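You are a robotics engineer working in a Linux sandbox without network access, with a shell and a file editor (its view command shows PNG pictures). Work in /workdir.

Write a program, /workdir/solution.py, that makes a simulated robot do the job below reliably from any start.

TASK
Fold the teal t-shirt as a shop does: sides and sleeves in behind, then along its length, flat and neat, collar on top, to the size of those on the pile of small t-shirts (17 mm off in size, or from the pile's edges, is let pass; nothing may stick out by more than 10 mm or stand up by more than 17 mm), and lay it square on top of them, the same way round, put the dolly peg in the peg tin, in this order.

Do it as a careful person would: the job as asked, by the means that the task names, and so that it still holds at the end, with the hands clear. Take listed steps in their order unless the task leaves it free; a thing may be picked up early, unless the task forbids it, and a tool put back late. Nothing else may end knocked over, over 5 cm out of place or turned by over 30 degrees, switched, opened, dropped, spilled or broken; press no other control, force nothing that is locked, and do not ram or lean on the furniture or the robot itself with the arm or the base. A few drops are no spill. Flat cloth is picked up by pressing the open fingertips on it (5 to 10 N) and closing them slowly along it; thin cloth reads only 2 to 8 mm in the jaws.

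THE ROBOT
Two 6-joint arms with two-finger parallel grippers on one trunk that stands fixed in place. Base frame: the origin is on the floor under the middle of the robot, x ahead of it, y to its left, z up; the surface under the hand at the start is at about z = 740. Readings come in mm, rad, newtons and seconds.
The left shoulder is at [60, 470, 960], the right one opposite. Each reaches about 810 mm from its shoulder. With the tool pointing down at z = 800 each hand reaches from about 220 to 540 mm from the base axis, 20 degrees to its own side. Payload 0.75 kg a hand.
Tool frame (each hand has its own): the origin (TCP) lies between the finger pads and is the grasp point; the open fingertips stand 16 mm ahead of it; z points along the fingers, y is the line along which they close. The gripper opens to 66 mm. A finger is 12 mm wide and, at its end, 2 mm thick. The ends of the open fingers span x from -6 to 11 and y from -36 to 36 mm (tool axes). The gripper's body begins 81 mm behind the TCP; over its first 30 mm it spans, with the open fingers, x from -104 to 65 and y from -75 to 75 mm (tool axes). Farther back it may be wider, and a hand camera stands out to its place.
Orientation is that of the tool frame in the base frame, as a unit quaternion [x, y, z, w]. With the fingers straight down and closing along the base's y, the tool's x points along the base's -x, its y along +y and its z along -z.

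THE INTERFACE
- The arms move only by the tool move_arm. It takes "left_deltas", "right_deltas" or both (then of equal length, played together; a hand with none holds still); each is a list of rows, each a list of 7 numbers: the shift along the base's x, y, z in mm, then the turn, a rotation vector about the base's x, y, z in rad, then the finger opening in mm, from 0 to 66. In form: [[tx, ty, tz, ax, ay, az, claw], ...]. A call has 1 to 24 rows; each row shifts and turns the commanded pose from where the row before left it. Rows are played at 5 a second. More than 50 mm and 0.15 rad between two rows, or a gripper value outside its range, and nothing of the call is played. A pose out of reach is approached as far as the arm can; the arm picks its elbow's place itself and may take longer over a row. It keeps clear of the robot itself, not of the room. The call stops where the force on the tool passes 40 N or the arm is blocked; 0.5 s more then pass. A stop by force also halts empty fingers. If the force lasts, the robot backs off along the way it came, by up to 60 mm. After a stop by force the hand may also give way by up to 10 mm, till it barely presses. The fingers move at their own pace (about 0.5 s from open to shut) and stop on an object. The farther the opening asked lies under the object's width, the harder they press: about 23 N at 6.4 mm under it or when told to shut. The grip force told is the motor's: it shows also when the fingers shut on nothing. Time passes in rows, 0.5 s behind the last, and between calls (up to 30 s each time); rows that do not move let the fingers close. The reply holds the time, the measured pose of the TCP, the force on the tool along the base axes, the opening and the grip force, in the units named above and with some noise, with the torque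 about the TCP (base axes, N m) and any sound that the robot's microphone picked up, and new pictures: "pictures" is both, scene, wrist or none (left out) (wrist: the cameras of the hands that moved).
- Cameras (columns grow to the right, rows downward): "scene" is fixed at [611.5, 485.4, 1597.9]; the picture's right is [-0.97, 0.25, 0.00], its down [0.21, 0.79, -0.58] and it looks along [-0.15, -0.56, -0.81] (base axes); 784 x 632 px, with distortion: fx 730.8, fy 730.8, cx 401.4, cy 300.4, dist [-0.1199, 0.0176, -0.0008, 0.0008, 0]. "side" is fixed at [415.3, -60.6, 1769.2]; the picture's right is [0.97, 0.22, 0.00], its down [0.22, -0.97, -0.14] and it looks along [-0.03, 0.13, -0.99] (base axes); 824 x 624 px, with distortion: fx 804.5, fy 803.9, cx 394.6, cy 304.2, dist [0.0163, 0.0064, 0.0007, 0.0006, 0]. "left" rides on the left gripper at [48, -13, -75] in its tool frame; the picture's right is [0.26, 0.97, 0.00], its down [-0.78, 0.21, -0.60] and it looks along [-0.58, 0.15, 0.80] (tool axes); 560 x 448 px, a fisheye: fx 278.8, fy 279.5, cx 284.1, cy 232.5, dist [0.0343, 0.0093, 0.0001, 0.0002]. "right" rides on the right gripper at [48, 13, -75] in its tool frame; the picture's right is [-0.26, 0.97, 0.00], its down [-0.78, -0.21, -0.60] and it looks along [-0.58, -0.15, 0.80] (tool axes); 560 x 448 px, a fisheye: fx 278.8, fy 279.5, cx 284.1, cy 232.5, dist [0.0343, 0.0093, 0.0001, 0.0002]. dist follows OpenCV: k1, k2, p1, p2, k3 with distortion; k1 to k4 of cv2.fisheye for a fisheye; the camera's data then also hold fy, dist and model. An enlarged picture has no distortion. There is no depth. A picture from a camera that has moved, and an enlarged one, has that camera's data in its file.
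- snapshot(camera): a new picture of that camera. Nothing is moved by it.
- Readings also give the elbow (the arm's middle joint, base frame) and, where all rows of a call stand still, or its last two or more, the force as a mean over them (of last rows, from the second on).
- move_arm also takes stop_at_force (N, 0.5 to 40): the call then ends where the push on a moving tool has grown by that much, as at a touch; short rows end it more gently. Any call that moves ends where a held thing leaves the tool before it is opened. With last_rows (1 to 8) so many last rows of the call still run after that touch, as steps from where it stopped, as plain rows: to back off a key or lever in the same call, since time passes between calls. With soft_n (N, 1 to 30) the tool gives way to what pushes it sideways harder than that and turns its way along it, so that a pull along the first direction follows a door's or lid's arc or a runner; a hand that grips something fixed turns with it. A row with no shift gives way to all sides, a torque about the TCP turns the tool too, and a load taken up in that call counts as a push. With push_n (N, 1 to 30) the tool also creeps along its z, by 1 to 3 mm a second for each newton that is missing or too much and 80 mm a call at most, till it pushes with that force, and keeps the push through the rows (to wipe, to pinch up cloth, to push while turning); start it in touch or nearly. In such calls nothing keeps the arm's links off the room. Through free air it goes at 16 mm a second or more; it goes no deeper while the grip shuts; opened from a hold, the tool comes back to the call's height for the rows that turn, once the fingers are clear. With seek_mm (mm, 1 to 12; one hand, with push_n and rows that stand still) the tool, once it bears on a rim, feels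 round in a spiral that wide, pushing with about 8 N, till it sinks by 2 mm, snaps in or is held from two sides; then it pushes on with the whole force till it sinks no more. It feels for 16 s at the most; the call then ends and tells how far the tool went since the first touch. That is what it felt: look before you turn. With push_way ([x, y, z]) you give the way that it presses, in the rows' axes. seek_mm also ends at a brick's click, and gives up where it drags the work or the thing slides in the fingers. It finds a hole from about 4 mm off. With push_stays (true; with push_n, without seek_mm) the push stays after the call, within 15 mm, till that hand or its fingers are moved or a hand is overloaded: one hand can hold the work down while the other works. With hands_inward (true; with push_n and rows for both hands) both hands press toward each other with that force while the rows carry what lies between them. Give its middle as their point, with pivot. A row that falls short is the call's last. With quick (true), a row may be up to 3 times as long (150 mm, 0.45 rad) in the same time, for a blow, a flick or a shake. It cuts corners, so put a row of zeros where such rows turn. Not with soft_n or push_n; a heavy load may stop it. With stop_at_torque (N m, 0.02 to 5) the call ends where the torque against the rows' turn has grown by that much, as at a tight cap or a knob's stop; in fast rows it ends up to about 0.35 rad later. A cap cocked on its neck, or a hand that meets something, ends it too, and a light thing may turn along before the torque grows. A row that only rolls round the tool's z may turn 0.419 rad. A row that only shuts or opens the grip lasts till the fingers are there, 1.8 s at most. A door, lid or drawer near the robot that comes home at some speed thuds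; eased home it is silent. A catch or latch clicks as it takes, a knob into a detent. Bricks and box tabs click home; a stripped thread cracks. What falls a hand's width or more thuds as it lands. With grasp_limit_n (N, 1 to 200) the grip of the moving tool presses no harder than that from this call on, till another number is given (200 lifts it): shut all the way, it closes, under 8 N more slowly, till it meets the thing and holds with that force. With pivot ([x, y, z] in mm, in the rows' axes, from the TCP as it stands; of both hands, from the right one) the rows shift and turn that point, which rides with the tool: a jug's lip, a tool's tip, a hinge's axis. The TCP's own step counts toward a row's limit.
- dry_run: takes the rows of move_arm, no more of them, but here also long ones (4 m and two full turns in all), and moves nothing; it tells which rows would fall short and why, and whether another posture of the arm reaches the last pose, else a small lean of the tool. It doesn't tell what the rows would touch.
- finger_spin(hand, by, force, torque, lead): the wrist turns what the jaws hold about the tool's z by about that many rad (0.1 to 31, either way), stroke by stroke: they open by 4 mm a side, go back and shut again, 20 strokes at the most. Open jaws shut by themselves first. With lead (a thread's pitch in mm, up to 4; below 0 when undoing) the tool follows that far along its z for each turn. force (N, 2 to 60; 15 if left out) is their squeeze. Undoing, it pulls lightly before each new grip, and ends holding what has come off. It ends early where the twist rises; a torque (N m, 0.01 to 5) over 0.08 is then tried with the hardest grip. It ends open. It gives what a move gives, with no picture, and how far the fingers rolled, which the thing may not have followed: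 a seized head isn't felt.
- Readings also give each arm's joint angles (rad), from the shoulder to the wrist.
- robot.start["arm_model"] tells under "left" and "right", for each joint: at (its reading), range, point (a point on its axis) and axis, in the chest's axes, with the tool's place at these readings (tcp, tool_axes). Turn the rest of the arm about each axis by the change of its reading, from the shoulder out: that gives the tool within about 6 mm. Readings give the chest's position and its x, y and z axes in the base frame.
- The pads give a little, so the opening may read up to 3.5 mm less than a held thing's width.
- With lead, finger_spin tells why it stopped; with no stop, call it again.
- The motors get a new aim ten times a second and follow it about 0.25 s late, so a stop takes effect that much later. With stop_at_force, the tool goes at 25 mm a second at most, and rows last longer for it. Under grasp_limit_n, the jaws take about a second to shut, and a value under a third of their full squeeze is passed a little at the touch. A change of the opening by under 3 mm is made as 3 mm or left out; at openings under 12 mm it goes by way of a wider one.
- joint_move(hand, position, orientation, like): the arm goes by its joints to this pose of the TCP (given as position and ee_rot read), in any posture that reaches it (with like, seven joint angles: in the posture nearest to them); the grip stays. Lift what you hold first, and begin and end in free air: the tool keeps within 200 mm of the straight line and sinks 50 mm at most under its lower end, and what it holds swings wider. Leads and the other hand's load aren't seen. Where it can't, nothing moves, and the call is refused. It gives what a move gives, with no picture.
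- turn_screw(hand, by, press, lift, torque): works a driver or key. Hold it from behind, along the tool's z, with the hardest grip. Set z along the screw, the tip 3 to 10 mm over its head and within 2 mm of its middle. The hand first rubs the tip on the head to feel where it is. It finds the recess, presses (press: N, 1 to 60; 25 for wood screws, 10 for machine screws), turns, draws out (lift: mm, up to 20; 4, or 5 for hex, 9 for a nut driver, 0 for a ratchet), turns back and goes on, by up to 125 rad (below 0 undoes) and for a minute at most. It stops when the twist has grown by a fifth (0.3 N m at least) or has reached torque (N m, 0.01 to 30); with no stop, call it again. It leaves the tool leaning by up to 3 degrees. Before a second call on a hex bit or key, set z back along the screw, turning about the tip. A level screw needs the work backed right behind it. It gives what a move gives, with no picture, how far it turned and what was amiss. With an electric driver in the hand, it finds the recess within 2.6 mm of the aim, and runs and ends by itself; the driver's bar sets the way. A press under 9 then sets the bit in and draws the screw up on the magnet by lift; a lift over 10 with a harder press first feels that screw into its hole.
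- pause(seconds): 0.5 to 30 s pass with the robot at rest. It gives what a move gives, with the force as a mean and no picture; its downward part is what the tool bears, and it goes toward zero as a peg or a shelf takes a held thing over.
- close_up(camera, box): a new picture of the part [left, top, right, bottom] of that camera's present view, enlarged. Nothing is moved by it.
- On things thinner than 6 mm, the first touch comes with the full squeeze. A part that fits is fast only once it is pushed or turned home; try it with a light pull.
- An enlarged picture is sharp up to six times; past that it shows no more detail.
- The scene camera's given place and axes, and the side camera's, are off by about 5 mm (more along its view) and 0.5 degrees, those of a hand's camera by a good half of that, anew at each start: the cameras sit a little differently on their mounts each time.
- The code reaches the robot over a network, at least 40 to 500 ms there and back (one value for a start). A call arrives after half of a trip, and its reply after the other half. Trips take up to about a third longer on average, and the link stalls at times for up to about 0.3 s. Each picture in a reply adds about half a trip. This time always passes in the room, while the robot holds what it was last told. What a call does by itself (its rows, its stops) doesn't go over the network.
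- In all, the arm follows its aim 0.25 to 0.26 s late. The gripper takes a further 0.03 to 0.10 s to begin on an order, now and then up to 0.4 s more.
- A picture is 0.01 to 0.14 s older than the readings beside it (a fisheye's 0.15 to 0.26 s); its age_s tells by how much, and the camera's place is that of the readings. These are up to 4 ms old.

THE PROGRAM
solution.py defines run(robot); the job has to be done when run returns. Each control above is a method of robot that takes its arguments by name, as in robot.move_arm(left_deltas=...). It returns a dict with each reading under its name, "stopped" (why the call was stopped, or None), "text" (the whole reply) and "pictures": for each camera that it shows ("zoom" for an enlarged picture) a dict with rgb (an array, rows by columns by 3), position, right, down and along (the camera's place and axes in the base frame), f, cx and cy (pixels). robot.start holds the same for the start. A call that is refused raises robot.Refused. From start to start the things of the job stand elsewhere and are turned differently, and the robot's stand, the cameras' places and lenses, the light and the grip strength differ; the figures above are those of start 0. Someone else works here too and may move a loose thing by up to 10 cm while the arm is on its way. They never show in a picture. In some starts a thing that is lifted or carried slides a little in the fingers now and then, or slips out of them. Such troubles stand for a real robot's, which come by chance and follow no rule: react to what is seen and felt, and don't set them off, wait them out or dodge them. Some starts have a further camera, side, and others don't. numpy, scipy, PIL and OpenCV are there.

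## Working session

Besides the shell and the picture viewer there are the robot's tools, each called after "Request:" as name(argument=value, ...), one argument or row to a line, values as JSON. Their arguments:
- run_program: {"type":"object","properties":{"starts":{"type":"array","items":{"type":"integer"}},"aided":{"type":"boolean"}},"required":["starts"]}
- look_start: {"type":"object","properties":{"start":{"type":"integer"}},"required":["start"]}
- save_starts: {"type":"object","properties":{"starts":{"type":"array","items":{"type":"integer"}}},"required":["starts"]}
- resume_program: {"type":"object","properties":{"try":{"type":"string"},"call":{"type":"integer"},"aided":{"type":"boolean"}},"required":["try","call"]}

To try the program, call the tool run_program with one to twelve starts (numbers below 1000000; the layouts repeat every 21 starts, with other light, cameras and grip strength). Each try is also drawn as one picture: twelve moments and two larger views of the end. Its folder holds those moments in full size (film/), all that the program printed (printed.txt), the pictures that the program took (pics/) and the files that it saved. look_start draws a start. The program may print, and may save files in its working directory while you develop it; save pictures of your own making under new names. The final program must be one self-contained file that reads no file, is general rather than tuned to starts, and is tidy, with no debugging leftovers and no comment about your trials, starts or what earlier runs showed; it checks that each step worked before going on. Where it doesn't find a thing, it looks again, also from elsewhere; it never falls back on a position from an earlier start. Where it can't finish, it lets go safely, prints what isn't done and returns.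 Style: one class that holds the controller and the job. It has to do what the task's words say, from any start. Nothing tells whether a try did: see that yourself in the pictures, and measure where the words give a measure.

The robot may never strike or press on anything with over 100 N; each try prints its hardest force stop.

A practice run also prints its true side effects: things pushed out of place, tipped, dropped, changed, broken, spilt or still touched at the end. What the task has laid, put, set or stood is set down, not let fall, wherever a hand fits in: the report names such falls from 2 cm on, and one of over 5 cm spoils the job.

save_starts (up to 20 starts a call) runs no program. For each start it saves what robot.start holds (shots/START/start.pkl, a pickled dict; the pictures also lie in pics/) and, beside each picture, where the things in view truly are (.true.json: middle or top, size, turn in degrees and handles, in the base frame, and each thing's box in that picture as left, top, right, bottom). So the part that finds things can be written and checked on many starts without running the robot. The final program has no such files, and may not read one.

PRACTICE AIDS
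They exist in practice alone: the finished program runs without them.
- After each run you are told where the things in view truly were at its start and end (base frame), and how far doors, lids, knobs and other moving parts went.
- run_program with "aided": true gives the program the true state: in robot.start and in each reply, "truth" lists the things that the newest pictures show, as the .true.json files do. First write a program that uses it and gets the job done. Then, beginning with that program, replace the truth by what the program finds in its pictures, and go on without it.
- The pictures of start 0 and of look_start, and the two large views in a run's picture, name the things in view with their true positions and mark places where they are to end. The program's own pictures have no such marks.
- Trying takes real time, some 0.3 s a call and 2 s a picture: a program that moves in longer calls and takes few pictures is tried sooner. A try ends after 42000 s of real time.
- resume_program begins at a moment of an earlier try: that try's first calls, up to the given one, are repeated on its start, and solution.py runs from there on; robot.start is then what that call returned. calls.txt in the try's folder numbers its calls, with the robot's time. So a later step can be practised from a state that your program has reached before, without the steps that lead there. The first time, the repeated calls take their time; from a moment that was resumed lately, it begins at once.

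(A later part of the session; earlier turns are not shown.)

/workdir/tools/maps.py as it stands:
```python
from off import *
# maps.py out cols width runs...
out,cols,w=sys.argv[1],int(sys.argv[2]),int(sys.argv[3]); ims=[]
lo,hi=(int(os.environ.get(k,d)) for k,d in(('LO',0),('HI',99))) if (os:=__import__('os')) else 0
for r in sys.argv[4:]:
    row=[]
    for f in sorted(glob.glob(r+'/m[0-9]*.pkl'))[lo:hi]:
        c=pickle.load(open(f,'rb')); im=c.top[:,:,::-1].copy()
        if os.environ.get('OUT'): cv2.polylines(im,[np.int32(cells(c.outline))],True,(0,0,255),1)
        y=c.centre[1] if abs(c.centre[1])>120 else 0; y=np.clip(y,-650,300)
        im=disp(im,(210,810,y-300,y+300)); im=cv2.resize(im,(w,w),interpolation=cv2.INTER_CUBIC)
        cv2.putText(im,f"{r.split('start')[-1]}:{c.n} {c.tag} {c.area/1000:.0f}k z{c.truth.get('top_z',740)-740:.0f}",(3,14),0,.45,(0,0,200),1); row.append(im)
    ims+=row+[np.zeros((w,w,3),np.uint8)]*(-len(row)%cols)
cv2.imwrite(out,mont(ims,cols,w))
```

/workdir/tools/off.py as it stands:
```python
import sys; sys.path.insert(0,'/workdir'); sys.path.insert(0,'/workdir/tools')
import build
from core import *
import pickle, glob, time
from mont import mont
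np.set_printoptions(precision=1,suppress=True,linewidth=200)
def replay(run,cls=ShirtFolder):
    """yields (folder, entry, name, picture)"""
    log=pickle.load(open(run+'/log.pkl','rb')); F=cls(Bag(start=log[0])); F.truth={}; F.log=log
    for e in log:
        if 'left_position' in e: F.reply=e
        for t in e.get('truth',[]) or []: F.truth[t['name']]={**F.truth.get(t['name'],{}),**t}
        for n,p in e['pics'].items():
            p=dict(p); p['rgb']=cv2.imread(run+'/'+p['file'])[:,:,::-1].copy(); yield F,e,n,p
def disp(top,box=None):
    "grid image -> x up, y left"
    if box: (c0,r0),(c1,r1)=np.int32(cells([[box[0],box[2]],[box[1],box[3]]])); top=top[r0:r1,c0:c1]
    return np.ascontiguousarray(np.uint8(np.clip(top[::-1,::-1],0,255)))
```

Request:
run_program(
  starts=[21,22,23,24,25,26,28,29,30,32,33,38],
  aided=true,
)

```text
start 21: the program ran to its end; ended at 569 s after 296 calls; force stops 0; side effects: child pile was pushed out of place; picture: runs/015_start21/film.png
truly, at the start (base frame, mm): teal t-shirt middle [537.0, -149.0, 766.0], its own corners (two of the hem, then the upper outer ends) [[555.0, -156.0, 741.0], [524.0, -97.0, 741.0], [503.0, -60.0, 745.0], [600.0, -225.0, 741.0]], the middle of its top edge [542.0, -34.0, 741.0], 24% lying open; dolly peg middle [365.0, -16.0, 747.0], turned -144.0 degrees; peg tin top [659.0, 114.0, 744.0], turned -96.0 degrees; peg tin middle [659.0, 114.0, 765.0], turned -96.0 degrees
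truly, at the end (base frame, mm): teal t-shirt middle [434.0, -105.0, 749.0], its own corners (two of the hem, then the upper outer ends) [[281.0, -6.0, 743.0], [580.0, -22.0, 761.0], [628.0, -194.0, 744.0], [269.0, -174.0, 704.0]], the middle of its top edge [431.0, -199.0, 742.0], 53% lying open; dolly peg middle [539.0, 356.0, 747.0], turned -90.0 degrees; peg tin top [757.0, 295.0, 744.0], turned -120.0 degrees; folded orange t-shirt middle [390.0, -298.0, 792.0], turned 83.0 degrees; folded grey t-shirt middle [380.0, -290.0, 771.0], turned 82.0 degrees; folded yellow t-shirt middle [388.0, -293.0, 750.0], turned 82.0 degrees
the t-shirt could not be spread out
bad fold

         ~~~^^^
  File "solution.py", line 21, in job
    F.fetch_pile()
    ~~~~~~~~~~~~^^
  File "/workdir/core.py", line 1417, in fetch_pile
    raise Unfinished("the pile could not be brought within reach of both hands")
core.Unfinished: the pile could not be brought within reach of both hands

start 22: the program ran to its end; ended at 653 s after 346 calls; force stops 0; side effects: none; picture: runs/015_start22/film.png
truly, at the start (base frame, mm): teal t-shirt middle [397.0, -360.0, 766.0], its own corners (two of the hem, then the upper outer ends) [[414.0, -366.0, 741.0], [379.0, -309.0, 741.0], [357.0, -274.0, 745.0], [464.0, -432.0, 741.0]], the middle of its top edge [394.0, -245.0, 741.0], 24% lying open; dolly peg middle [321.0, -199.0, 747.0], turned -173.0 degrees; peg tin top [542.0, -46.0, 744.0], turned -109.0 degrees; peg tin middle [542.0, -46.0, 765.0], turned -109.0 degrees; folded orange t-shirt middle [374.0, -682.0, 792.0], turned -95.0 degrees; folded grey t-shirt middle [385.0, -688.0, 771.0], turned -94.0 degrees; folded yellow t-shirt middle [379.0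, -684.0, 750.0], turned -96.0 degrees
truly, at the end (base frame, mm): teal t-shirt middle [387.0, -689.0, 819.0], its own corners (two of the hem, then the upper outer ends) [[497.0, -637.0, 798.0], [437.0, -691.0, 808.0], [407.0, -634.0, 820.0], [390.0, -678.0, 824.0]], the middle of its top edge [447.0, -703.0, 829.0], 23% lying open; dolly peg middle [550.0, -50.0, 751.0], turned -90.0 degrees; peg tin top [542.0, -49.0, 744.0], turned -108.0 degrees; folded orange t-shirt middle [380.0, -700.0, 792.0], turned -90.0 degrees; folded grey t-shirt middle [393.0, -703.0, 771.0], turned -90.0 degrees; folded yellow t-shirt middle [390.0, -703.0, 750.0], turned -92.0 degrees
done

start 23: the program ran to its end; ended at 803 s after 350 calls; force stops 0; side effects: child pile was pushed out of place; picture: runs/015_start23/film.png
truly, at the start (base frame, mm): teal t-shirt middle [391.0, -325.0, 766.0], its own corners (two of the hem, then the upper outer ends) [[408.0, -332.0, 741.0], [376.0, -274.0, 741.0], [355.0, -238.0, 745.0], [455.0, -401.0, 741.0]], the middle of its top edge [393.0, -211.0, 741.0], 24% lying open; dolly peg middle [284.0, 20.0, 747.0], turned 141.0 degrees; peg tin top [471.0, -41.0, 744.0], turned -91.0 degrees; peg tin middle [471.0, -41.0, 765.0], turned -91.0 degrees
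truly, at the end (base frame, mm): teal t-shirt middle [467.0, -3.0, 745.0], its own corners (two of the hem, then the upper outer ends) [[296.0, -153.0, 751.0], [308.0, 145.0, 765.0], [551.0, 238.0, 753.0], [567.0, -170.0, 744.0]], the middle of its top edge [652.0, -1.0, 742.0], 84% lying open; dolly peg middle [723.0, 241.0, 747.0], turned -120.0 degrees; peg tin top [799.0, -261.0, 744.0], turned -91.0 degrees; folded orange t-shirt middle [352.0, -265.0, 792.0], turned 100.0 degrees
the t-shirt could not be spread out
bad fold

         ~~~^^^
  File "solution.py", line 21, in job
    F.fetch_pile()
    ~~~~~~~~~~~~^^
  File "/workdir/core.py", line 1417, in fetch_pile
    raise Unfinished("the pile could not be brought within reach of both hands")
core.Unfinished: the pile could not be brought within reach of both hands

start 24: the program ran to its end; ended at 530 s after 262 calls; force stops 0; side effects: child pile was pushed out of place; picture: runs/015_start24/film.png
truly, at the start (base frame, mm): teal t-shirt middle [487.0, -306.0, 766.0], its own corners (two of the hem, then the upper outer ends) [[503.0, -316.0, 741.0], [483.0, -252.0, 741.0], [469.0, -212.0, 745.0], [536.0, -392.0, 741.0]], the middle of its top edge [512.0, -193.0, 741.0], 24% lying open; dolly peg middle [481.0, -50.0, 747.0], turned -76.0 degrees; peg tin top [475.0, 106.0, 744.0], turned 43.0 degrees; peg tin middle [475.0, 106.0, 765.0], turned 43.0 degrees; folded orange t-shirt middle [544.0, -649.0, 792.0], turned -59.0 degrees
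truly, at the end (base frame, mm): teal t-shirt middle [502.0, 23.0, 749.0], its own corners (two of the hem, then the upper outer ends) [[293.0, -20.0, 759.0], [308.0, 5.0, 757.0], [576.0, 24.0, 758.0], [570.0, 69.0, 770.0]], the middle of its top edge [692.0, 67.0, 742.0], 48% lying open; dolly peg middle [575.0, 285.0, 747.0], turned -93.0 degrees; peg tin top [769.0, 237.0, 744.0], turned 89.0 degrees; folded orange t-shirt middle [389.0, -209.0, 792.0], turned 106.0 degrees; folded grey t-shirt middle [381.0, -217.0, 771.0], turned 104.0 degrees; folded yellow t-shirt middle [385.0, -217.0, 750.0], turned 103.0 degrees
bad fold
"solution.py", line 27, in job
    F.put_pile_back(); F.put_tin_back(); F.put_peg_in_tin(); F.travel({}); print('done')
    ~~~~~~~~~~~~~~~^^
  File "/workdir/core.py", line 1430, in put_pile_back
    raise Unfinished("the pile could not be put back")
core.Unfinished: the pile could not be put back

start 25: the program ran to its end; ended at 790 s after 369 calls; force stops 2, the hardest at 48 N; side effects: child pile was pushed out of place; picture: runs/015_start25/film.png
truly, at the start (base frame, mm): teal t-shirt middle [440.0, -165.0, 766.0], its own corners (two of the hem, then the upper outer ends) [[458.0, -172.0, 741.0], [425.0, -114.0, 741.0], [403.0, -78.0, 745.0], [504.0, -240.0, 741.0]], the middle of its top edge [442.0, -51.0, 741.0], 24% lying open; dolly peg middle [240.0, 81.0, 747.0], turned -20.0 degrees; peg tin top [403.0, 161.0, 744.0], turned -61.0 degrees; peg tin middle [403.0, 161.0, 765.0], turned -61.0 degrees
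truly, at the end (base frame, mm): teal t-shirt middle [473.0, -562.0, 829.0], its own corners (two of the hem, then the upper outer ends) [[422.0, -609.0, 824.0], [432.0, -595.0, 857.0], [499.0, -573.0, 859.0], [461.0, -542.0, 834.0]], the middle of its top edge [417.0, -509.0, 830.0], 19% lying open; dolly peg middle [403.0, 158.0, 751.0], turned -59.0 degrees; peg tin top [402.0, 160.0, 744.0], turned -60.0 degrees; folded orange t-shirt middle [448.0, -579.0, 792.0], turned 120.0 degrees; folded grey t-shirt middle [438.0, -576.0, 771.0], turned 122.0 degrees; folded yellow t-shirt middle [437.0, -576.0, 750.0], turned 123.0 degrees
done

start 26: the program ran to its end; ended at 334 s after 179 calls; force stops 0; side effects: child pile was pushed out of place; picture: runs/015_start26/film.png
truly, at the start (base frame, mm): teal t-shirt middle [335.0, -170.0, 766.0], its own corners (two of the hem, then the upper outer ends) [[351.0, -182.0, 741.0], [334.0, -117.0, 741.0], [324.0, -76.0, 745.0], [378.0, -260.0, 741.0]], the middle of its top edge [368.0, -60.0, 741.0], 24% lying open; dolly peg middle [325.0, 33.0, 747.0], turned 161.0 degrees; peg tin top [470.0, 115.0, 744.0], turned -88.0 degrees; peg tin middle [470.0, 115.0, 765.0], turned -88.0 degrees
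truly, at the end (base frame, mm): teal t-shirt middle [433.0, 7.0, 750.0], its own corners (two of the hem, then the upper outer ends) [[262.0, -42.0, 781.0], [305.0, -2.0, 748.0], [546.0, -32.0, 755.0], [539.0, 45.0, 780.0]], the middle of its top edge [623.0, 29.0, 742.0], 40% lying open; dolly peg middle [513.0, 360.0, 747.0], turned 90.0 degrees; peg tin top [747.0, 287.0, 744.0], turned 45.0 degrees; folded orange t-shirt middle [377.0, -218.0, 792.0], turned 109.0 degrees; folded grey t-shirt middle [366.0, -223.0, 771.0], turned 109.0 degrees; folded yellow t-shirt middle [373.0, -224.0, 750.0], turned 105.0 degrees
bad fold

         ~~~^^^
  File "solution.py", line 21, in job
    F.fetch_pile()
    ~~~~~~~~~~~~^^
  File "/workdir/core.py", line 1417, in fetch_pile
    raise Unfinished("the pile could not be brought within reach of both hands")
core.Unfinished: the pile could not be brought within reach of both hands

start 28: the program ran to its end; ended at 381 s after 198 calls; force stops 0; side effects: child pile was pushed out of place; picture: runs/015_start28/film.png
truly, at the start (base frame, mm): teal t-shirt middle [522.0, -88.0, 766.0], its own corners (two of the hem, then the upper outer ends) [[540.0, -91.0, 741.0], [495.0, -42.0, 741.0], [465.0, -12.0, 745.0], [602.0, -146.0, 741.0]], the middle of its top edge [496.0, 24.0, 741.0], 24% lying open; dolly peg middle [338.0, 143.0, 747.0], turned 146.0 degrees; peg tin top [586.0, 206.0, 744.0], turned -104.0 degrees; peg tin middle [586.0, 206.0, 765.0], turned -104.0 degrees
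truly, at the end (base frame, mm): teal t-shirt middle [444.0, 23.0, 752.0], its own corners (two of the hem, then the upper outer ends) [[298.0, -41.0, 804.0], [328.0, 37.0, 772.0], [526.0, 1.0, 757.0], [535.0, 58.0, 768.0]], the middle of its top edge [628.0, 70.0, 742.0], 40% lying open; dolly peg middle [383.0, 403.0, 747.0], turned 180.0 degrees; peg tin top [564.0, 404.0, 744.0], turned 105.0 degrees; folded orange t-shirt middle [379.0, -201.0, 792.0], turned 90.0 degrees; folded grey t-shirt middle [370.0, -202.0, 771.0], turned 91.0 degrees; folded yellow t-shirt middle [379.0, -198.0, 750.0], turned 86.0 degrees; peg tin middle [564.0, 404.0, 765.0], turned 105.0 degrees
bad fold
"solution.py", line 27, in job
    F.put_pile_back(); F.put_tin_back(); F.put_peg_in_tin(); F.travel({}); print('done')
    ~~~~~~~~~~~~~~~^^
  File "/workdir/core.py", line 1430, in put_pile_back
    raise Unfinished("the pile could not be put back")
core.Unfinished: the pile could not be put back

start 29: the program ran to its end; ended at 367 s after 206 calls; force stops 0; side effects: child pile was pushed out of place; picture: runs/015_start29/film.png
truly, at the start (base frame, mm): teal t-shirt middle [554.0, -115.0, 766.0], its own corners (two of the hem, then the upper outer ends) [[572.0, -119.0, 741.0], [533.0, -65.0, 741.0], [508.0, -31.0, 745.0], [626.0, -182.0, 741.0]], the middle of its top edge [543.0, 0.0, 741.0], 24% lying open; dolly peg middle [349.0, 39.0, 747.0], turned -44.0 degrees; peg tin top [552.0, 132.0, 744.0], turned -80.0 degrees; peg tin middle [552.0, 132.0, 765.0], turned -80.0 degrees
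truly, at the end (base frame, mm): teal t-shirt middle [449.0, 7.0, 750.0], its own corners (two of the hem, then the upper outer ends) [[290.0, -19.0, 782.0], [321.0, 12.0, 746.0], [571.0, -15.0, 767.0], [543.0, 46.0, 768.0]], the middle of its top edge [641.0, 27.0, 742.0], 42% lying open; dolly peg middle [325.0, 344.0, 747.0], turned -45.0 degrees; peg tin top [503.0, 343.0, 744.0], turned -90.0 degrees; folded orange t-shirt middle [417.0, -216.0, 792.0], turned 103.0 degrees; folded grey t-shirt middle [407.0, -224.0, 771.0], turned 103.0 degrees; peg tin middle [503.0, 343.0, 765.0], turned -90.0 degrees; folded yellow t-shirt middle [412.0, -221.0, 750.0], turned 97.0 degrees
bad fold
"solution.py", line 27, in job
    F.put_pile_back(); F.put_tin_back(); F.put_peg_in_tin(); F.travel({}); print('done')
    ~~~~~~~~~~~~~~~^^
  File "/workdir/core.py", line 1430, in put_pile_back
    raise Unfinished("the pile could not be put back")
core.Unfinished: the pile could not be put back

start 30: the program ran to its end; ended at 736 s after 364 calls; force stops 0; side effects: child pile was pushed out of place; picture: runs/015_start30/film.png
truly, at the start (base frame, mm): teal t-shirt middle [474.0, -227.0, 766.0], its own corners (two of the hem, then the upper outer ends) [[488.0, -239.0, 741.0], [477.0, -173.0, 741.0], [470.0, -132.0, 745.0], [509.0, -319.0, 741.0]], the middle of its top edge [515.0, -120.0, 741.0], 24% lying open; dolly peg middle [406.0, 149.0, 747.0], turned -144.0 degrees; peg tin top [558.0, 56.0, 744.0], turned -56.0 degrees; peg tin middle [558.0, 56.0, 765.0], turned -56.0 degrees
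truly, at the end (base frame, mm): teal t-shirt middle [468.0, 32.0, 745.0], its own corners (two of the hem, then the upper outer ends) [[697.0, 31.0, 742.0], [600.0, -163.0, 747.0], [281.0, -138.0, 744.0], [446.0, 264.0, 745.0]], the middle of its top edge [313.0, 119.0, 742.0], 87% lying open; dolly peg middle [561.0, 320.0, 747.0], turned -90.0 degrees; peg tin top [799.0, 261.0, 744.0], turned -90.0 degrees; folded orange t-shirt middle [369.0, -244.0, 792.0], turned 93.0 degrees; folded grey t-shirt middle [359.0, -247.0, 771.0], turned 94.0 degrees
the t-shirt could not be spread out
bad fold

         ~~~^^^
  File "solution.py", line 21, in job
    F.fetch_pile()
    ~~~~~~~~~~~~^^
  File "/workdir/core.py", line 1417, in fetch_pile
    raise Unfinished("the pile could not be brought within reach of both hands")
core.Unfinished: the pile could not be brought within reach of both hands

start 32: the program ran to its end; ended at 520 s after 255 calls; force stops 0; side effects: child pile was pushed out of place; picture: runs/015_start32/film.png
truly, at the start (base frame, mm): teal t-shirt middle [509.0, -184.0, 766.0], its own corners (two of the hem, then the upper outer ends) [[527.0, -191.0, 741.0], [493.0, -133.0, 741.0], [471.0, -97.0, 745.0], [575.0, -258.0, 741.0]], the middle of its top edge [508.0, -69.0, 741.0], 24% lying open; dolly peg middle [326.0, 35.0, 747.0], turned 125.0 degrees; peg tin top [488.0, 86.0, 744.0], turned -108.0 degrees; peg tin middle [488.0, 86.0, 765.0], turned -108.0 degrees
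truly, at the end (base frame, mm): teal t-shirt middle [474.0, -14.0, 749.0], its own corners (two of the hem, then the upper outer ends) [[296.0, 0.0, 756.0], [280.0, 4.0, 752.0], [572.0, -43.0, 765.0], [567.0, 2.0, 774.0]], the middle of its top edge [667.0, -24.0, 742.0], 45% lying open; dolly peg middle [544.0, 321.0, 747.0], turned 90.0 degrees; peg tin top [799.0, 264.0, 744.0], turned -90.0 degrees; folded orange t-shirt middle [384.0, -215.0, 792.0], turned 95.0 degrees
bad fold
"solution.py", line 27, in job
    F.put_pile_back(); F.put_tin_back(); F.put_peg_in_tin(); F.travel({}); print('done')
    ~~~~~~~~~~~~~~~^^
  File "/workdir/core.py", line 1430, in put_pile_back
    raise Unfinished("the pile could not be put back")
core.Unfinished: the pile could not be put back

start 33: the program ran to its end; ended at 333 s after 196 calls; force stops 0; side effects: child pile was pushed out of place; picture: runs/015_start33/film.png
truly, at the start (base frame, mm): teal t-shirt middle [408.0, -39.0, 766.0], its own corners (two of the hem, then the upper outer ends) [[427.0, -41.0, 741.0], [379.0, 5.0, 741.0], [348.0, 34.0, 745.0], [492.0, -92.0, 741.0]], the middle of its top edge [376.0, 71.0, 741.0], 24% lying open; dolly peg middle [336.0, 236.0, 747.0], turned 1.0 degrees; peg tin top [575.0, 234.0, 744.0], turned -88.0 degrees; peg tin middle [575.0, 234.0, 765.0], turned -88.0 degrees
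truly, at the end (base frame, mm): teal t-shirt middle [443.0, 16.0, 751.0], its own corners (two of the hem, then the upper outer ends) [[297.0, -38.0, 786.0], [311.0, 48.0, 778.0], [505.0, 19.0, 753.0], [533.0, 67.0, 770.0]], the middle of its top edge [637.0, 36.0, 742.0], 41% lying open; dolly peg middle [376.0, 400.0, 747.0], turned 0.0 degrees; peg tin top [557.0, 406.0, 744.0], turned 75.0 degrees; folded orange t-shirt middle [348.0, -199.0, 792.0], turned 85.0 degrees; folded grey t-shirt middle [340.0, -197.0, 771.0], turned 87.0 degrees; folded yellow t-shirt middle [346.0, -197.0, 750.0], turned 83.0 degrees; peg tin middle [557.0, 406.0, 765.0], turned 75.0 degrees
bad fold
"solution.py", line 27, in job
    F.put_pile_back(); F.put_tin_back(); F.put_peg_in_tin(); F.travel({}); print('done')
    ~~~~~~~~~~~~~~~^^
  File "/workdir/core.py", line 1430, in put_pile_back
    raise Unfinished("the pile could not be put back")
core.Unfinished: the pile could not be put back

start 38: the program ran to its end; ended at 782 s after 393 calls; force stops 0; side effects: child pile was pushed out of place; picture: runs/015_start38/film.png
truly, at the start (base frame, mm): teal t-shirt middle [543.0, -212.0, 766.0], its own corners (two of the hem, then the upper outer ends) [[561.0, -217.0, 741.0], [521.0, -164.0, 741.0], [495.0, -130.0, 745.0], [617.0, -278.0, 741.0]], the middle of its top edge [529.0, -98.0, 741.0], 24% lying open; dolly peg middle [365.0, 105.0, 747.0], turned -67.0 degrees; peg tin top [549.0, 50.0, 744.0], turned -90.0 degrees; peg tin middle [549.0, 50.0, 765.0], turned -90.0 degrees
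truly, at the end (base frame, mm): teal t-shirt middle [430.0, -129.0, 748.0], its own corners (two of the hem, then the upper outer ends) [[300.0, 19.0, 745.0], [581.0, 3.0, 742.0], [566.0, -178.0, 744.0], [261.0, -201.0, 693.0]], the middle of its top edge [440.0, -233.0, 742.0], 57% lying open; dolly peg middle [578.0, 319.0, 747.0], turned -91.0 degrees; peg tin top [779.0, 238.0, 744.0], turned -136.0 degrees; folded orange t-shirt middle [518.0, -368.0, 792.0], turned 90.0 degrees; folded grey t-shirt middle [511.0, -356.0, 771.0], turned 80.0 degrees; folded yellow t-shirt middle [527.0, -357.0, 750.0], turned 61.0 degrees
the t-shirt could not be spread out
bad fold

         ~~~^^^
  File "solution.py", line 21, in job
    F.fetch_pile()
    ~~~~~~~~~~~~^^
  File "/workdir/core.py", line 1417, in fetch_pile
    raise Unfinished("the pile could not be brought within reach of both hands")
core.Unfinished: the pile could not be brought within reach of both hands
```

```bash
cd /workdir && rm -f a.png b.png && python tools/maps.py a.png 8 245 runs/015_start21 runs/015_start22 runs/015_start23 runs/015_start24 && for k in 21 22 23 24; do echo "--- $k"; grep -E "^FIT|^LAY" runs/015_start$k/out.txt | cut -c1-130; done
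```

```text
--- 21
FIT spread [359.6 -62.9] -21 0.236 [  89.7 -103.6] [324.3 105.8]
LAY [array([514.7, -12.1]), array([ 633.6, -247.6])] [338.9   0.    0. ] 1.5707963267948966 390
FIT spread [290.2  25. ] -9 0.675 [   6.6 -167. ] [376.3 182.1]
LAY [array([ 312.5, -135.2]), array([ 574. , -187.9])] [338.9   0.    0. ] 1.5707963267948966 390
FIT spread [305.8   4.4] 0 0.733 [  11.5 -200. ] [438.2 198.2]
LAY [array([ 443.9, -179.9]), array([ 327.7, -153.3])] [292.   0.   0.] 1.5707963267948966 440
FIT spread [300.7 -18.1] 15 0.666 [  -9. -193.] [448.6 160.7]
LAY [array([609.5, 181.9]), array([314.5, 144.7])] [338.9   0.    0. ] 1.5707963267948966 390
FIT spread [311.4  32.7] -4 0.767 [  15.4 -220.8] [436.4 223.6]
LAY [array([341.3, 176.5]), array([ 316.7, -135.3])] [338.9   0.    0. ] 1.5707963267948966 390
FIT spread [306.   24.5] 1 0.745 [  23.1 -218.7] [430.7 215.7]
LAY [array([330.3, 166. ]), array([ 337. , -150.2])] [338.9   0.    0. ] 1.5707963267948966 390
FIT spread [318.5  54.2] -12 0.765 [  -7.1 -214.3] [400.3 213.3]
LAY [array([ 343.9, -169.9]), array([ 641.1, -188.1])] [338.9   0.    0. ] 1.5707963267948966 390
FIT spread [310.4  31.2] -10 0.750 [  -0.9 -200.6] [412.2 189.2]
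LAY [array([ 310.7, -127.4]), array([ 603.5, -219.1])] [442.    0.   -1.6] 3.141592653589793 210
--- 22
FIT spread [ 296.7 -178.5] -63 0.239 [  72.3 -105.3] [337.5  87.8]
LAY [array([ 310.9, -122.6]), array([ 442.9, -377. ])] [286.5   0.    0. ] 1.5707963267948966 390
FIT spread [178.3  15.3] -6 0.464 [  75.4 -189.9] [387.7 207.9]
LAY [array([433.2, 198. ]), array([ 556. , -105.7])] [286.5   0.    0. ] 1.5707963267948966 390
FIT spread [247.7 -73.4] 5 0.712 [   1.6 -192.8] [429.8 223.4]
LAY [array([ 266.9, -206.5]), array([ 561.3, -237.2])] [268.   0.   0.] 1.5707963267948966 440
FIT spread [257.9  14.2] -2 0.927 [  -1.9 -198.8] [423.1 228.3]
FIT spread [278.4  -1.7] -4 0.940 [  -1.5 -216.8] [419.6 243.8]
FIT fold [265.   -8.7] -1 0.909 [  -0.5 -208.4] [427.7  89.2]
FIT fold [260. -18.] -1 0.838 [ -2.6 -81.5] [427.2  79.9]
FIT fold [581.7 -27.3] -4 0.901 [-104.7  -87.1] [103.9  86.1]
FIT fold [437.8  66.7] -6 0.929 [-110.   -94.6] [108.1  88.4]
FIT fold [437.8  67. ] -6 0.929 [-109.8  -94.9] [107.1  88. ]
FIT onpile [ 343.7 -208. ] 536 0.841 [-94.2 -90.4] [99.5 95.1]
--- 23
FIT spread [ 329.9 -131.4] -74 0.240 [ 68.2 -96.3] [328.7  85.2]
LAY [array([ 318.8, -116.7]), array([ 468.8, -353.6])] [290.4   0.    0. ] 1.5707963267948966 390
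FIT spread [185.4   7.6] -5 0.561 [  68.8 -188.9] [417.4 199.8]
LAY [array([438.4, 180. ]), array([600. , -42.5])] [290.4   0.    0. ] 1.5707963267948966 390
FIT spread [248.3  98.8] -28 0.665 [  -1.9 -192.3] [410.4 181.4]
LAY [array([305.3, 209.5]), array([ 290.6, -140.5])] [290.4   0.    0. ] 1.5707963267948966 390
FIT spread [390.8 187.4] -76 0.750 [  -0.6 -188.5] [412.9 190.7]
LAY [array([283.2,  63.3]), array([ 298.1, -208.1])] [290.4   0.    0. ] 1.5707963267948966 390
FIT spread [219.4 121.4] -22 0.696 [  -5.6 -241.5] [432.6 189.3]
LAY [array([245.4, 201.1]), array([576.4, -27.6])] [290.4   0.    0. ] 1.5707963267948966 390
FIT spread [222.8 113.4] -39 0.653 [ -17.6 -220.7] [449.6 197. ]
LAY [array([560.2,  94.3]), array([ 544.3, -203.7])] [418.    0.    1.6] 0.0 210
FIT spread [234.7  84.3] 12 0.583 [  24.6 -164.5] [400.  146.2]
LAY [array([577.1,  -0.2]), array([282.8, -13.3])] [268.   0.   0.] 1.5707963267948966 440
FIT spread [243.3  -3.1] 5 0.862 [  13.  -192.4] [410.1 231.5]
--- 24
FIT spread [ 300.1 -349.9] 15 0.233 [  95.8 -134.4] [281.5 129.7]
LAY [array([415.4, -64.5]), array([ 533. , -315.6])] [339.8   0.    0. ] 1.5707963267948966 390
FIT spread [230.4 -12.9] 3 0.487 [  61.7 -165. ] [357.8 162. ]
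LAY [array([327.4, 146.8]), array([ 310.1, -158.5])] [296.   0.   0.] 1.5707963267948966 440
FIT spread [307.8 169.2] -67 0.657 [  -3.  -161.7] [418.1 169.8]
LAY [array([547.9,   7.1]), array([ 413.1, -253.5])] [339.8   0.    0. ] 1.5707963267948966 390
FIT spread [300.2   1.5] 7 0.843 [  -1.  -211.4] [410.9 205.8]
FIT spread [302.3  -8.1] 10 0.878 [  -0.6 -228.3] [415.1 222.2]
FIT fold [302.4  -6.5] 11 0.914 [  -1.2 -230. ] [421.   91.4]
FIT fold [288.   -9.7] 9 0.874 [ -7.2 -88.6] [427.7  85.4]
FIT fold [596.3  40.6] 10 0.500 [-318.3  -86.5] [114.9  88. ]
FIT fold [596.7  41.8] 12 0.498 [-317.4  -87.3] [113.4  89.6]
FIT fold [597.4  41.5] 11 0.498 [-317.6  -86.9] [113.   89.5]
```

View /workdir/a.png

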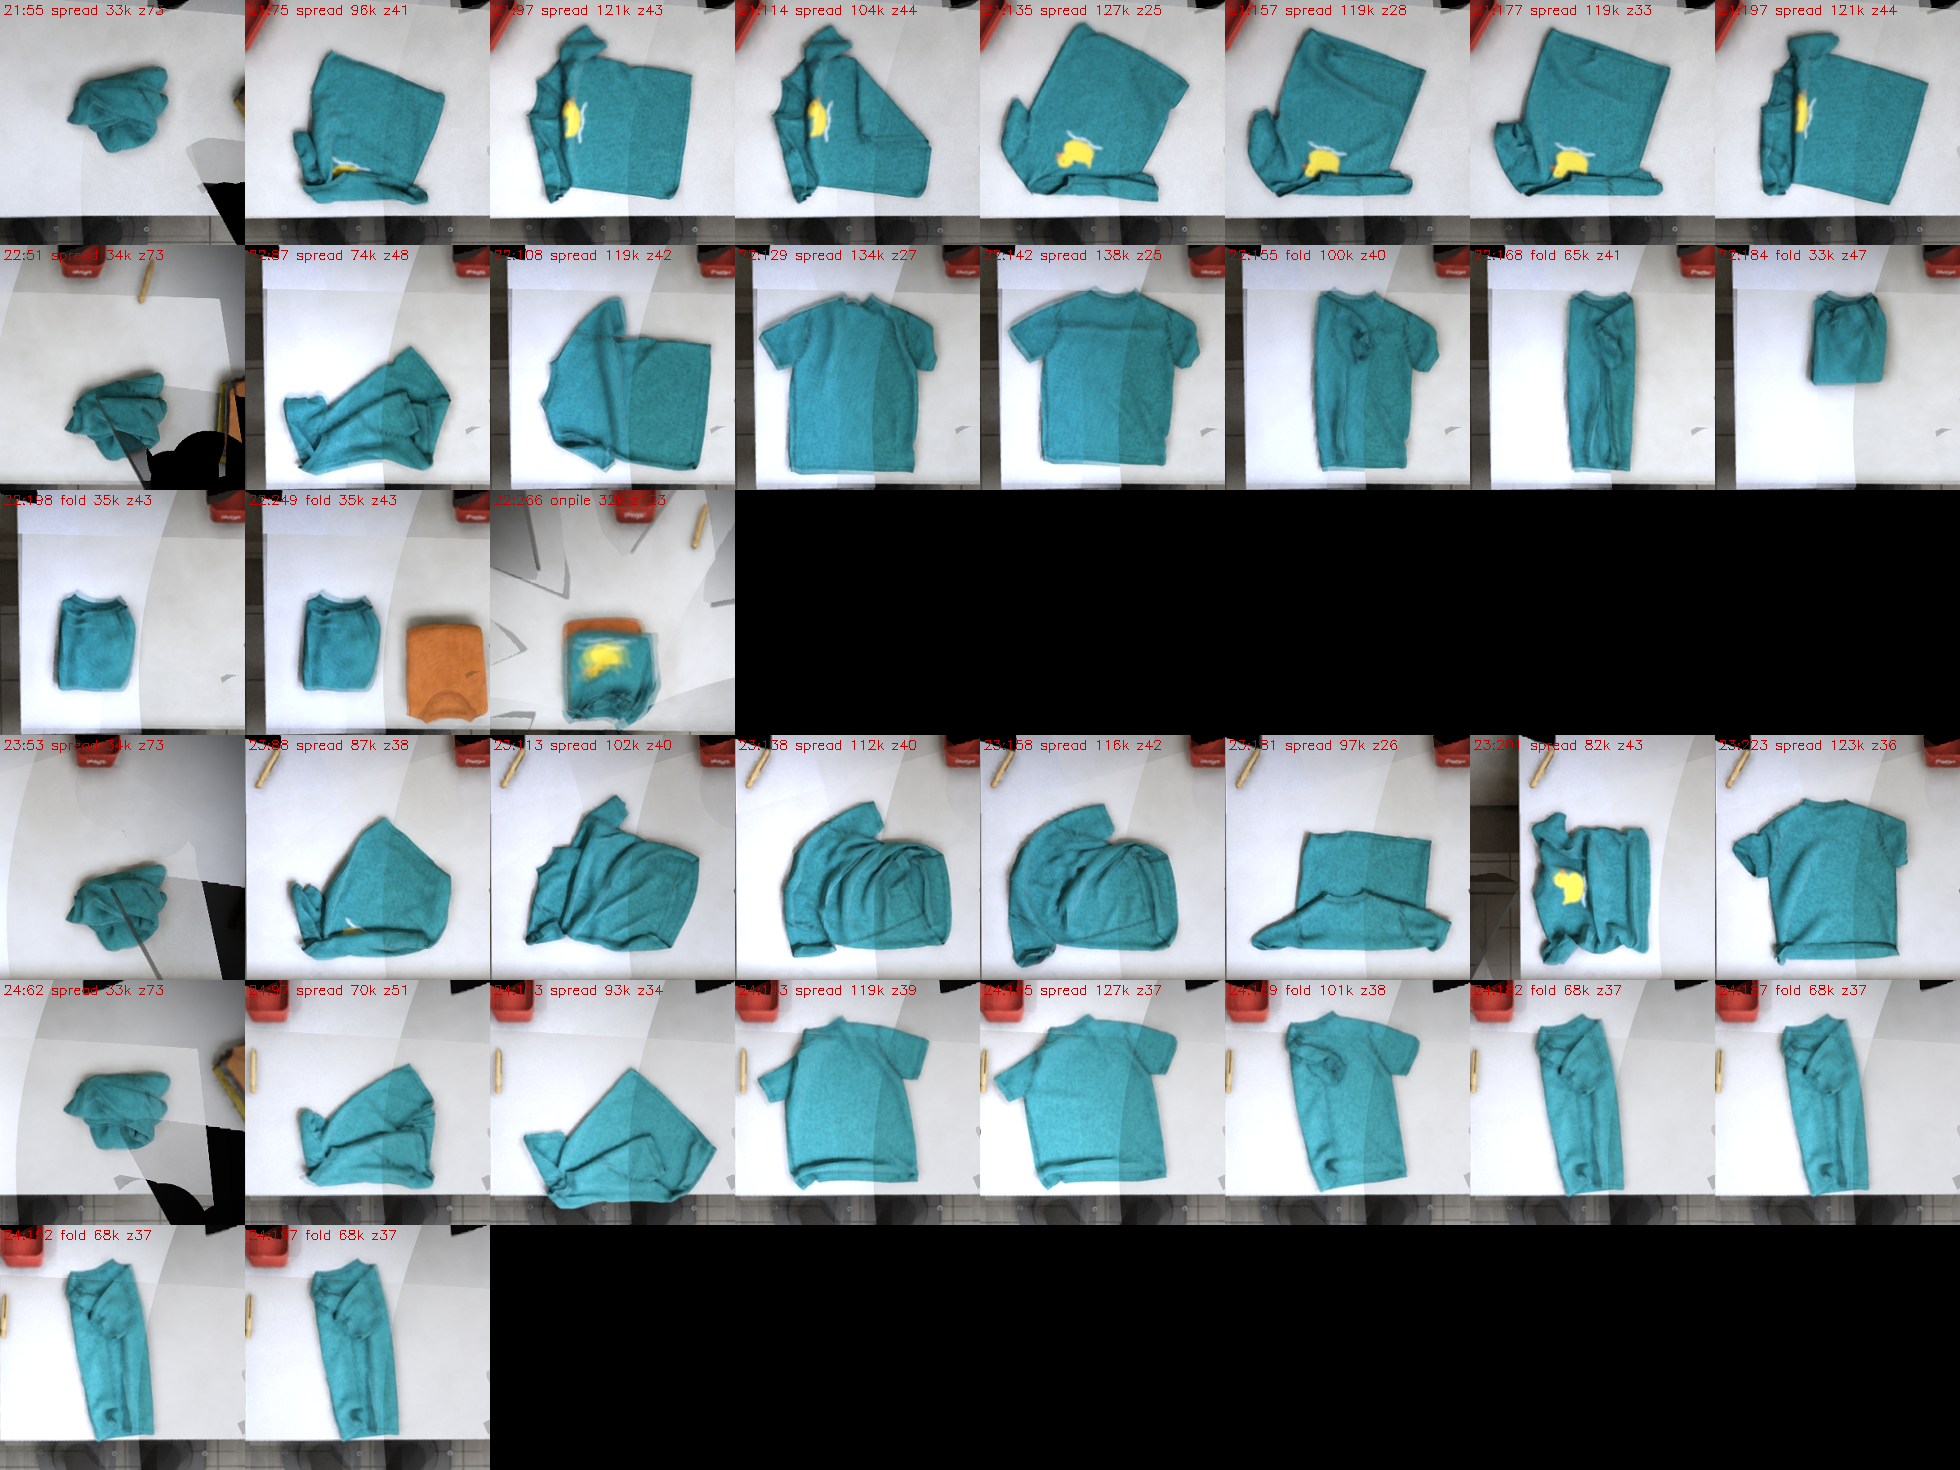

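```bash
cd /workdir && rm -f a.png b.png && python tools/maps.py a.png 8 245 runs/015_start25 runs/015_start26 runs/015_start28 runs/015_start29 && python tools/maps.py b.png 8 245 runs/015_start30 runs/015_start32 runs/015_start33 runs/015_start38 && for k in 25 26 28 29 30 32 33 38; do echo "--- $k"; grep -E "^FIT|^LAY" runs/015_start$k/out.txt | sed 's/array//g; s/1.5707963267948966/90/' | cut -c1-100; done
```

```text
--- 25
FIT spread [262.5 -47. ] -32 0.237 [ 102.5 -101.4] [345.3 104.8]
LAY [([404.5, -30.6]), ([ 534.5, -262.7])] [283.2   0.    0. ] 90 390
FIT spread [221.8  -5.8] 8 0.689 [  25.3 -194.5] [426.5 197.7]
LAY [([634.5, 114. ]), ([ 545.8, -155.3])] [268.   0.   0.] 90 440
FIT spread [247.8 -14.1] 5 0.854 [   7.7 -214.5] [414.9 194.9]
FIT spread [253.8 -10.1] 5 0.876 [  10.1 -227.5] [408.3 222.9]
FIT fold [246.3  -4.4] 5 0.902 [   2.7 -227.9] [415.2  92.9]
FIT fold [235.4 -13.1] 6 0.858 [  2.7 -88.9] [419.1  89.2]
FIT fold [546.7  16.9] 6 0.895 [-103.2  -89.6] [105.2  92.6]
FIT fold [432.9  75.6] -3 0.917 [-106.2  -90. ] [106.8  90.3]
FIT fold [432.9  75.6] -3 0.918 [-106.4  -90.1] [107.   90.4]
FIT onpile [ 410. -145.] 178 0.720 [-106.   -95.4] [91.9 91.4]
--- 26
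FIT spread [ 136.9 -182. ] 7 0.228 [ 100.6 -140.1] [284.7 125.7]
LAY [([338.3, -32.1]), ([ 401.2, -289.8])] [288.8   0.    0. ] 90 390
FIT spread [195.4   1.3] 2 0.675 [  42.1 -198.9] [417.  171.8]
LAY [([608.8,  92.7]), ([ 509.7, -187.4])] [268.   0.   0.] 90 440
FIT spread [231.9 -14.7] 6 0.854 [   7.6 -211.9] [416.3 230.2]
FIT spread [235.9 -17.9] 6 0.868 [   9.4 -228.9] [413.1 235.7]
FIT fold [228.1 -17.4] 6 0.854 [  11.7 -225.2] [417.8  91.2]
FIT fold [231.7   2.7] 3 0.747 [  8.3 -86.2] [401.1  83.7]
--- 28
FIT spread [316.9 -57.9] -6 0.226 [  91.1 -103.4] [326.9 104.2]
LAY [([453.1,  29.1]), ([ 631.2, -165.5])] [331.1   0.    0. ] 90 390
FIT spread [226.8   7.9] 2 0.620 [  37.4 -200.3] [407.9 190.8]
LAY [([631.4,  85.6]), ([ 551.4, -175. ])] [284.   0.   0.] 90 440
FIT spread [229.2  -4.3] 9 0.855 [  22.1 -225. ] [416.7 229.7]
FIT spread [236.9  -7. ] 10 0.842 [  28.8 -226.9] [411.2 228.4]
FIT fold [230.2  -7.9] 9 0.804 [  28.1 -219.7] [413.7  91.7]
FIT fold [248.6 -17.2] 12 0.729 [  9.5 -82.5] [395.4  82.8]
--- 29
FIT spread [450.3  70. ] -62 0.233 [ 70.8 -99. ] [332.7  84.5]
LAY [([499.6,  15.7]), ([ 648.8, -201.6])] [322.8   0.    0. ] 90 390
FIT spread [272.5  31.5] -11 0.712 [   3.7 -170.1] [384.1 207.5]
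LAY [([671.8,  82.3]), ([ 556.4, -185.8])] [276.   0.   0.] 90 440
FIT spread [245.9  -1.2] 4 0.880 [  14.2 -215.4] [410.7 223.2]
FIT spread [250.   -2.4] 4 0.878 [  19.5 -226. ] [408.  230.2]
FIT fold [242.4  -4.7] 4 0.851 [  18.1 -222. ] [416.2  91.6]
FIT fold [237.1 -16.6] 6 0.766 [  4.1 -82.5] [411.9  82. ]
FIT fold [535.2  13.4] 3 0.527 [-293.3  -81.8] [110.1  84.3]
FIT fold [535.   14.4] 4 0.528 [-293.3  -82.7] [110.3  83.4]
FIT fold [535.5  13.9] 3 0.526 [-293.2  -82.7] [109.5  84. ]
--- 30
FIT spread [352.2 -59.7] -54 0.253 [  99.1 -129.2] [342.5 112. ]
LAY [([443.8, -29.7]), ([ 404.4, -267.5])] [282.9   0.    0. ] 90 390
FIT spread [161.2  74.9] -31 0.415 [  55.4 -171.8] [363. 155.]
LAY [([523.5, -25.2]), ([ 292.8, -205.5])] [418.    0.    1.6] 0.0 210
FIT spread [281.3 -63.8] 50 0.427 [   8.8 -202.4] [361.6 150.9]
LAY [([629.2,  32.1]), ([362.1,   4.7])] [282.9   0.    0. ] 90 390
FIT spread [198.3  24.4] -17 0.567 [  27.7 -167.2] [415.  156.7]
LAY [([560. , -19.2]), ([ 300.6, -187.3])] [268.   0.   0.] 90 440
FIT spread [ 186.6 -134.2] 44 0.622 [   1.2 -203. ] [381.3 211.1]
LAY [([548.6, -68. ]), ([ 234.5, -166.7])] [282.9   0.    0. ] 90 390
FIT spread [194.5 -90.7] 18 0.590 [  38.4 -165.8] [377.3 181.3]
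LAY [([232.1,  99.3]), ([ 277.3, -217.5])] [282.9   0.    0. ] 90 390
FIT spread [ 257.6 -166.8] 47 0.692 [ -11. -211.] [404.1 231.7]
LAY [([460.8, 177.8]), ([617.3, -87.9])] [282.9   0.    0. ] 90 390
FIT spread [243.4  12.1] 7 0.771 [  -4.7 -185.4] [441.5 219.9]
--- 32
FIT spread [ 300.4 -153.9] -7 0.232 [  92.5 -109. ] [306.5 120.1]
LAY [([466.1, -52.8]), ([ 590.7, -277.9])] [276.5   0.    0. ] 90 390
FIT spread [209.4   0.8] 1 0.662 [  27.5 -172.4] [405.8 159. ]
LAY [([613.4, 105.6]), ([ 510. , -167.2])] [268.   0.   0.] 90 440
FIT spread [248.   15.8] -3 0.867 [   5.3 -197.5] [409.8 212.2]
FIT spread [267.    8.7] -5 0.870 [  14.8 -221.4] [399.7 240.2]
FIT fold [263.1   7.6] -5 0.852 [   4.  -212.9] [406.8  89.3]
FIT fold [254.3   2.5] -4 0.786 [  4.4 -82.5] [410.9  81.6]
FIT fold [552.5 -20.7] -5 0.524 [-292.4  -83.2] [110.9  81.2]
FIT fold [552.1 -20.6] -5 0.525 [-293.9  -83.1] [109.7  81.1]
FIT fold [552.1 -20.5] -5 0.523 [-293.9  -83.2] [109.6  81.1]
--- 33
FIT spread [204.4 -24. ] -2 0.226 [ 90.3 -99. ] [322.4 107.6]
LAY [([334.7,  75.8]), ([ 523.5, -103.2])] [278.9   0.    0. ] 90 390
FIT spread [210.9   2.2] 7 0.694 [  31.9 -200.2] [426.9 193.6]
LAY [([627.9, 109. ]), ([ 522.5, -160.6])] [268.   0.   0.] 90 440
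FIT spread [233.7  14.7] 1 0.838 [  22.4 -226.9] [411.4 209.6]
FIT spread [239.9  25.7] 0 0.842 [  27.8 -232.7] [407.8 217.2]
FIT fold [237.9  17.6] 1 0.815 [  20.7 -226.5] [411.2  91.4]
FIT fold [239.7   0.3] 4 0.758 [  9.4 -82.9] [410.1  82.8]
FIT fold [535.4  19.2] 1 0.520 [-284.2  -89.4] [111.2  84.6]
FIT fold [534.1  20.1] 2 0.520 [-284.2  -87.4] [113.6  83.3]
FIT fold [534.2  19.6] 2 0.521 [-283.7  -88. ] [113.1  84.1]
--- 38
FIT spread [592.1 -10.9] -105 0.237 [  94.5 -108. ] [300.1 130.3]
LAY [([441.1, -23.8]), ([ 618.5, -237.2])] [329.9   0.    0. ] 90 390
FIT spread [217.9  63. ] -18 0.584 [  57.5 -199.3] [420.3 211.5]
LAY [([485.4, 197. ]), ([613.5, -79.5])] [329.9   0.    0. ] 90 390
FIT spread [263.6 -64.4] 13 0.624 [  28.9 -174.3] [399.3 227.5]
LAY [([546.7, -69.7]), ([ 337.2, -189.5])] [329.9   0.    0. ] 90 390
FIT spread [255.7  69.2] -18 0.544 [  34.7 -220.4] [397.7 167.8]
LAY [([523.4, 157.5]), ([625.7, -75.3])] [329.9   0.    0. ] 90 390
FIT spread [276.8  12. ] 4 0.738 [  16.7 -190.5] [424.5 169. ]
LAY [([322.3, 164.1]), ([ 309.4, -141.5])] [434.    0.    1.6] 0.0 210
FIT spread [268.5  82.6] -2 0.483 [  31.  -137.5] [357.5 161.3]
LAY [([296.7, -21.3]), ([570.4, -63.2])] [329.9   0.    0. ] 90 390
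FIT spread [284.   -2.9] -2 0.757 [  13.5 -173.6] [427.3 199.1]
LAY [([306.1, 152.7]), ([ 309.3, -145. ])] [284.   0.   0.] 90 440
FIT spread [242.4   7.3] -8 0.734 [   2.7 -248.2] [427.4 206.9]
LAY [([586.7, 169.6]), ([659.7, -96.4])] [434.    0.   -1.6] 3.141592653589793 210
```

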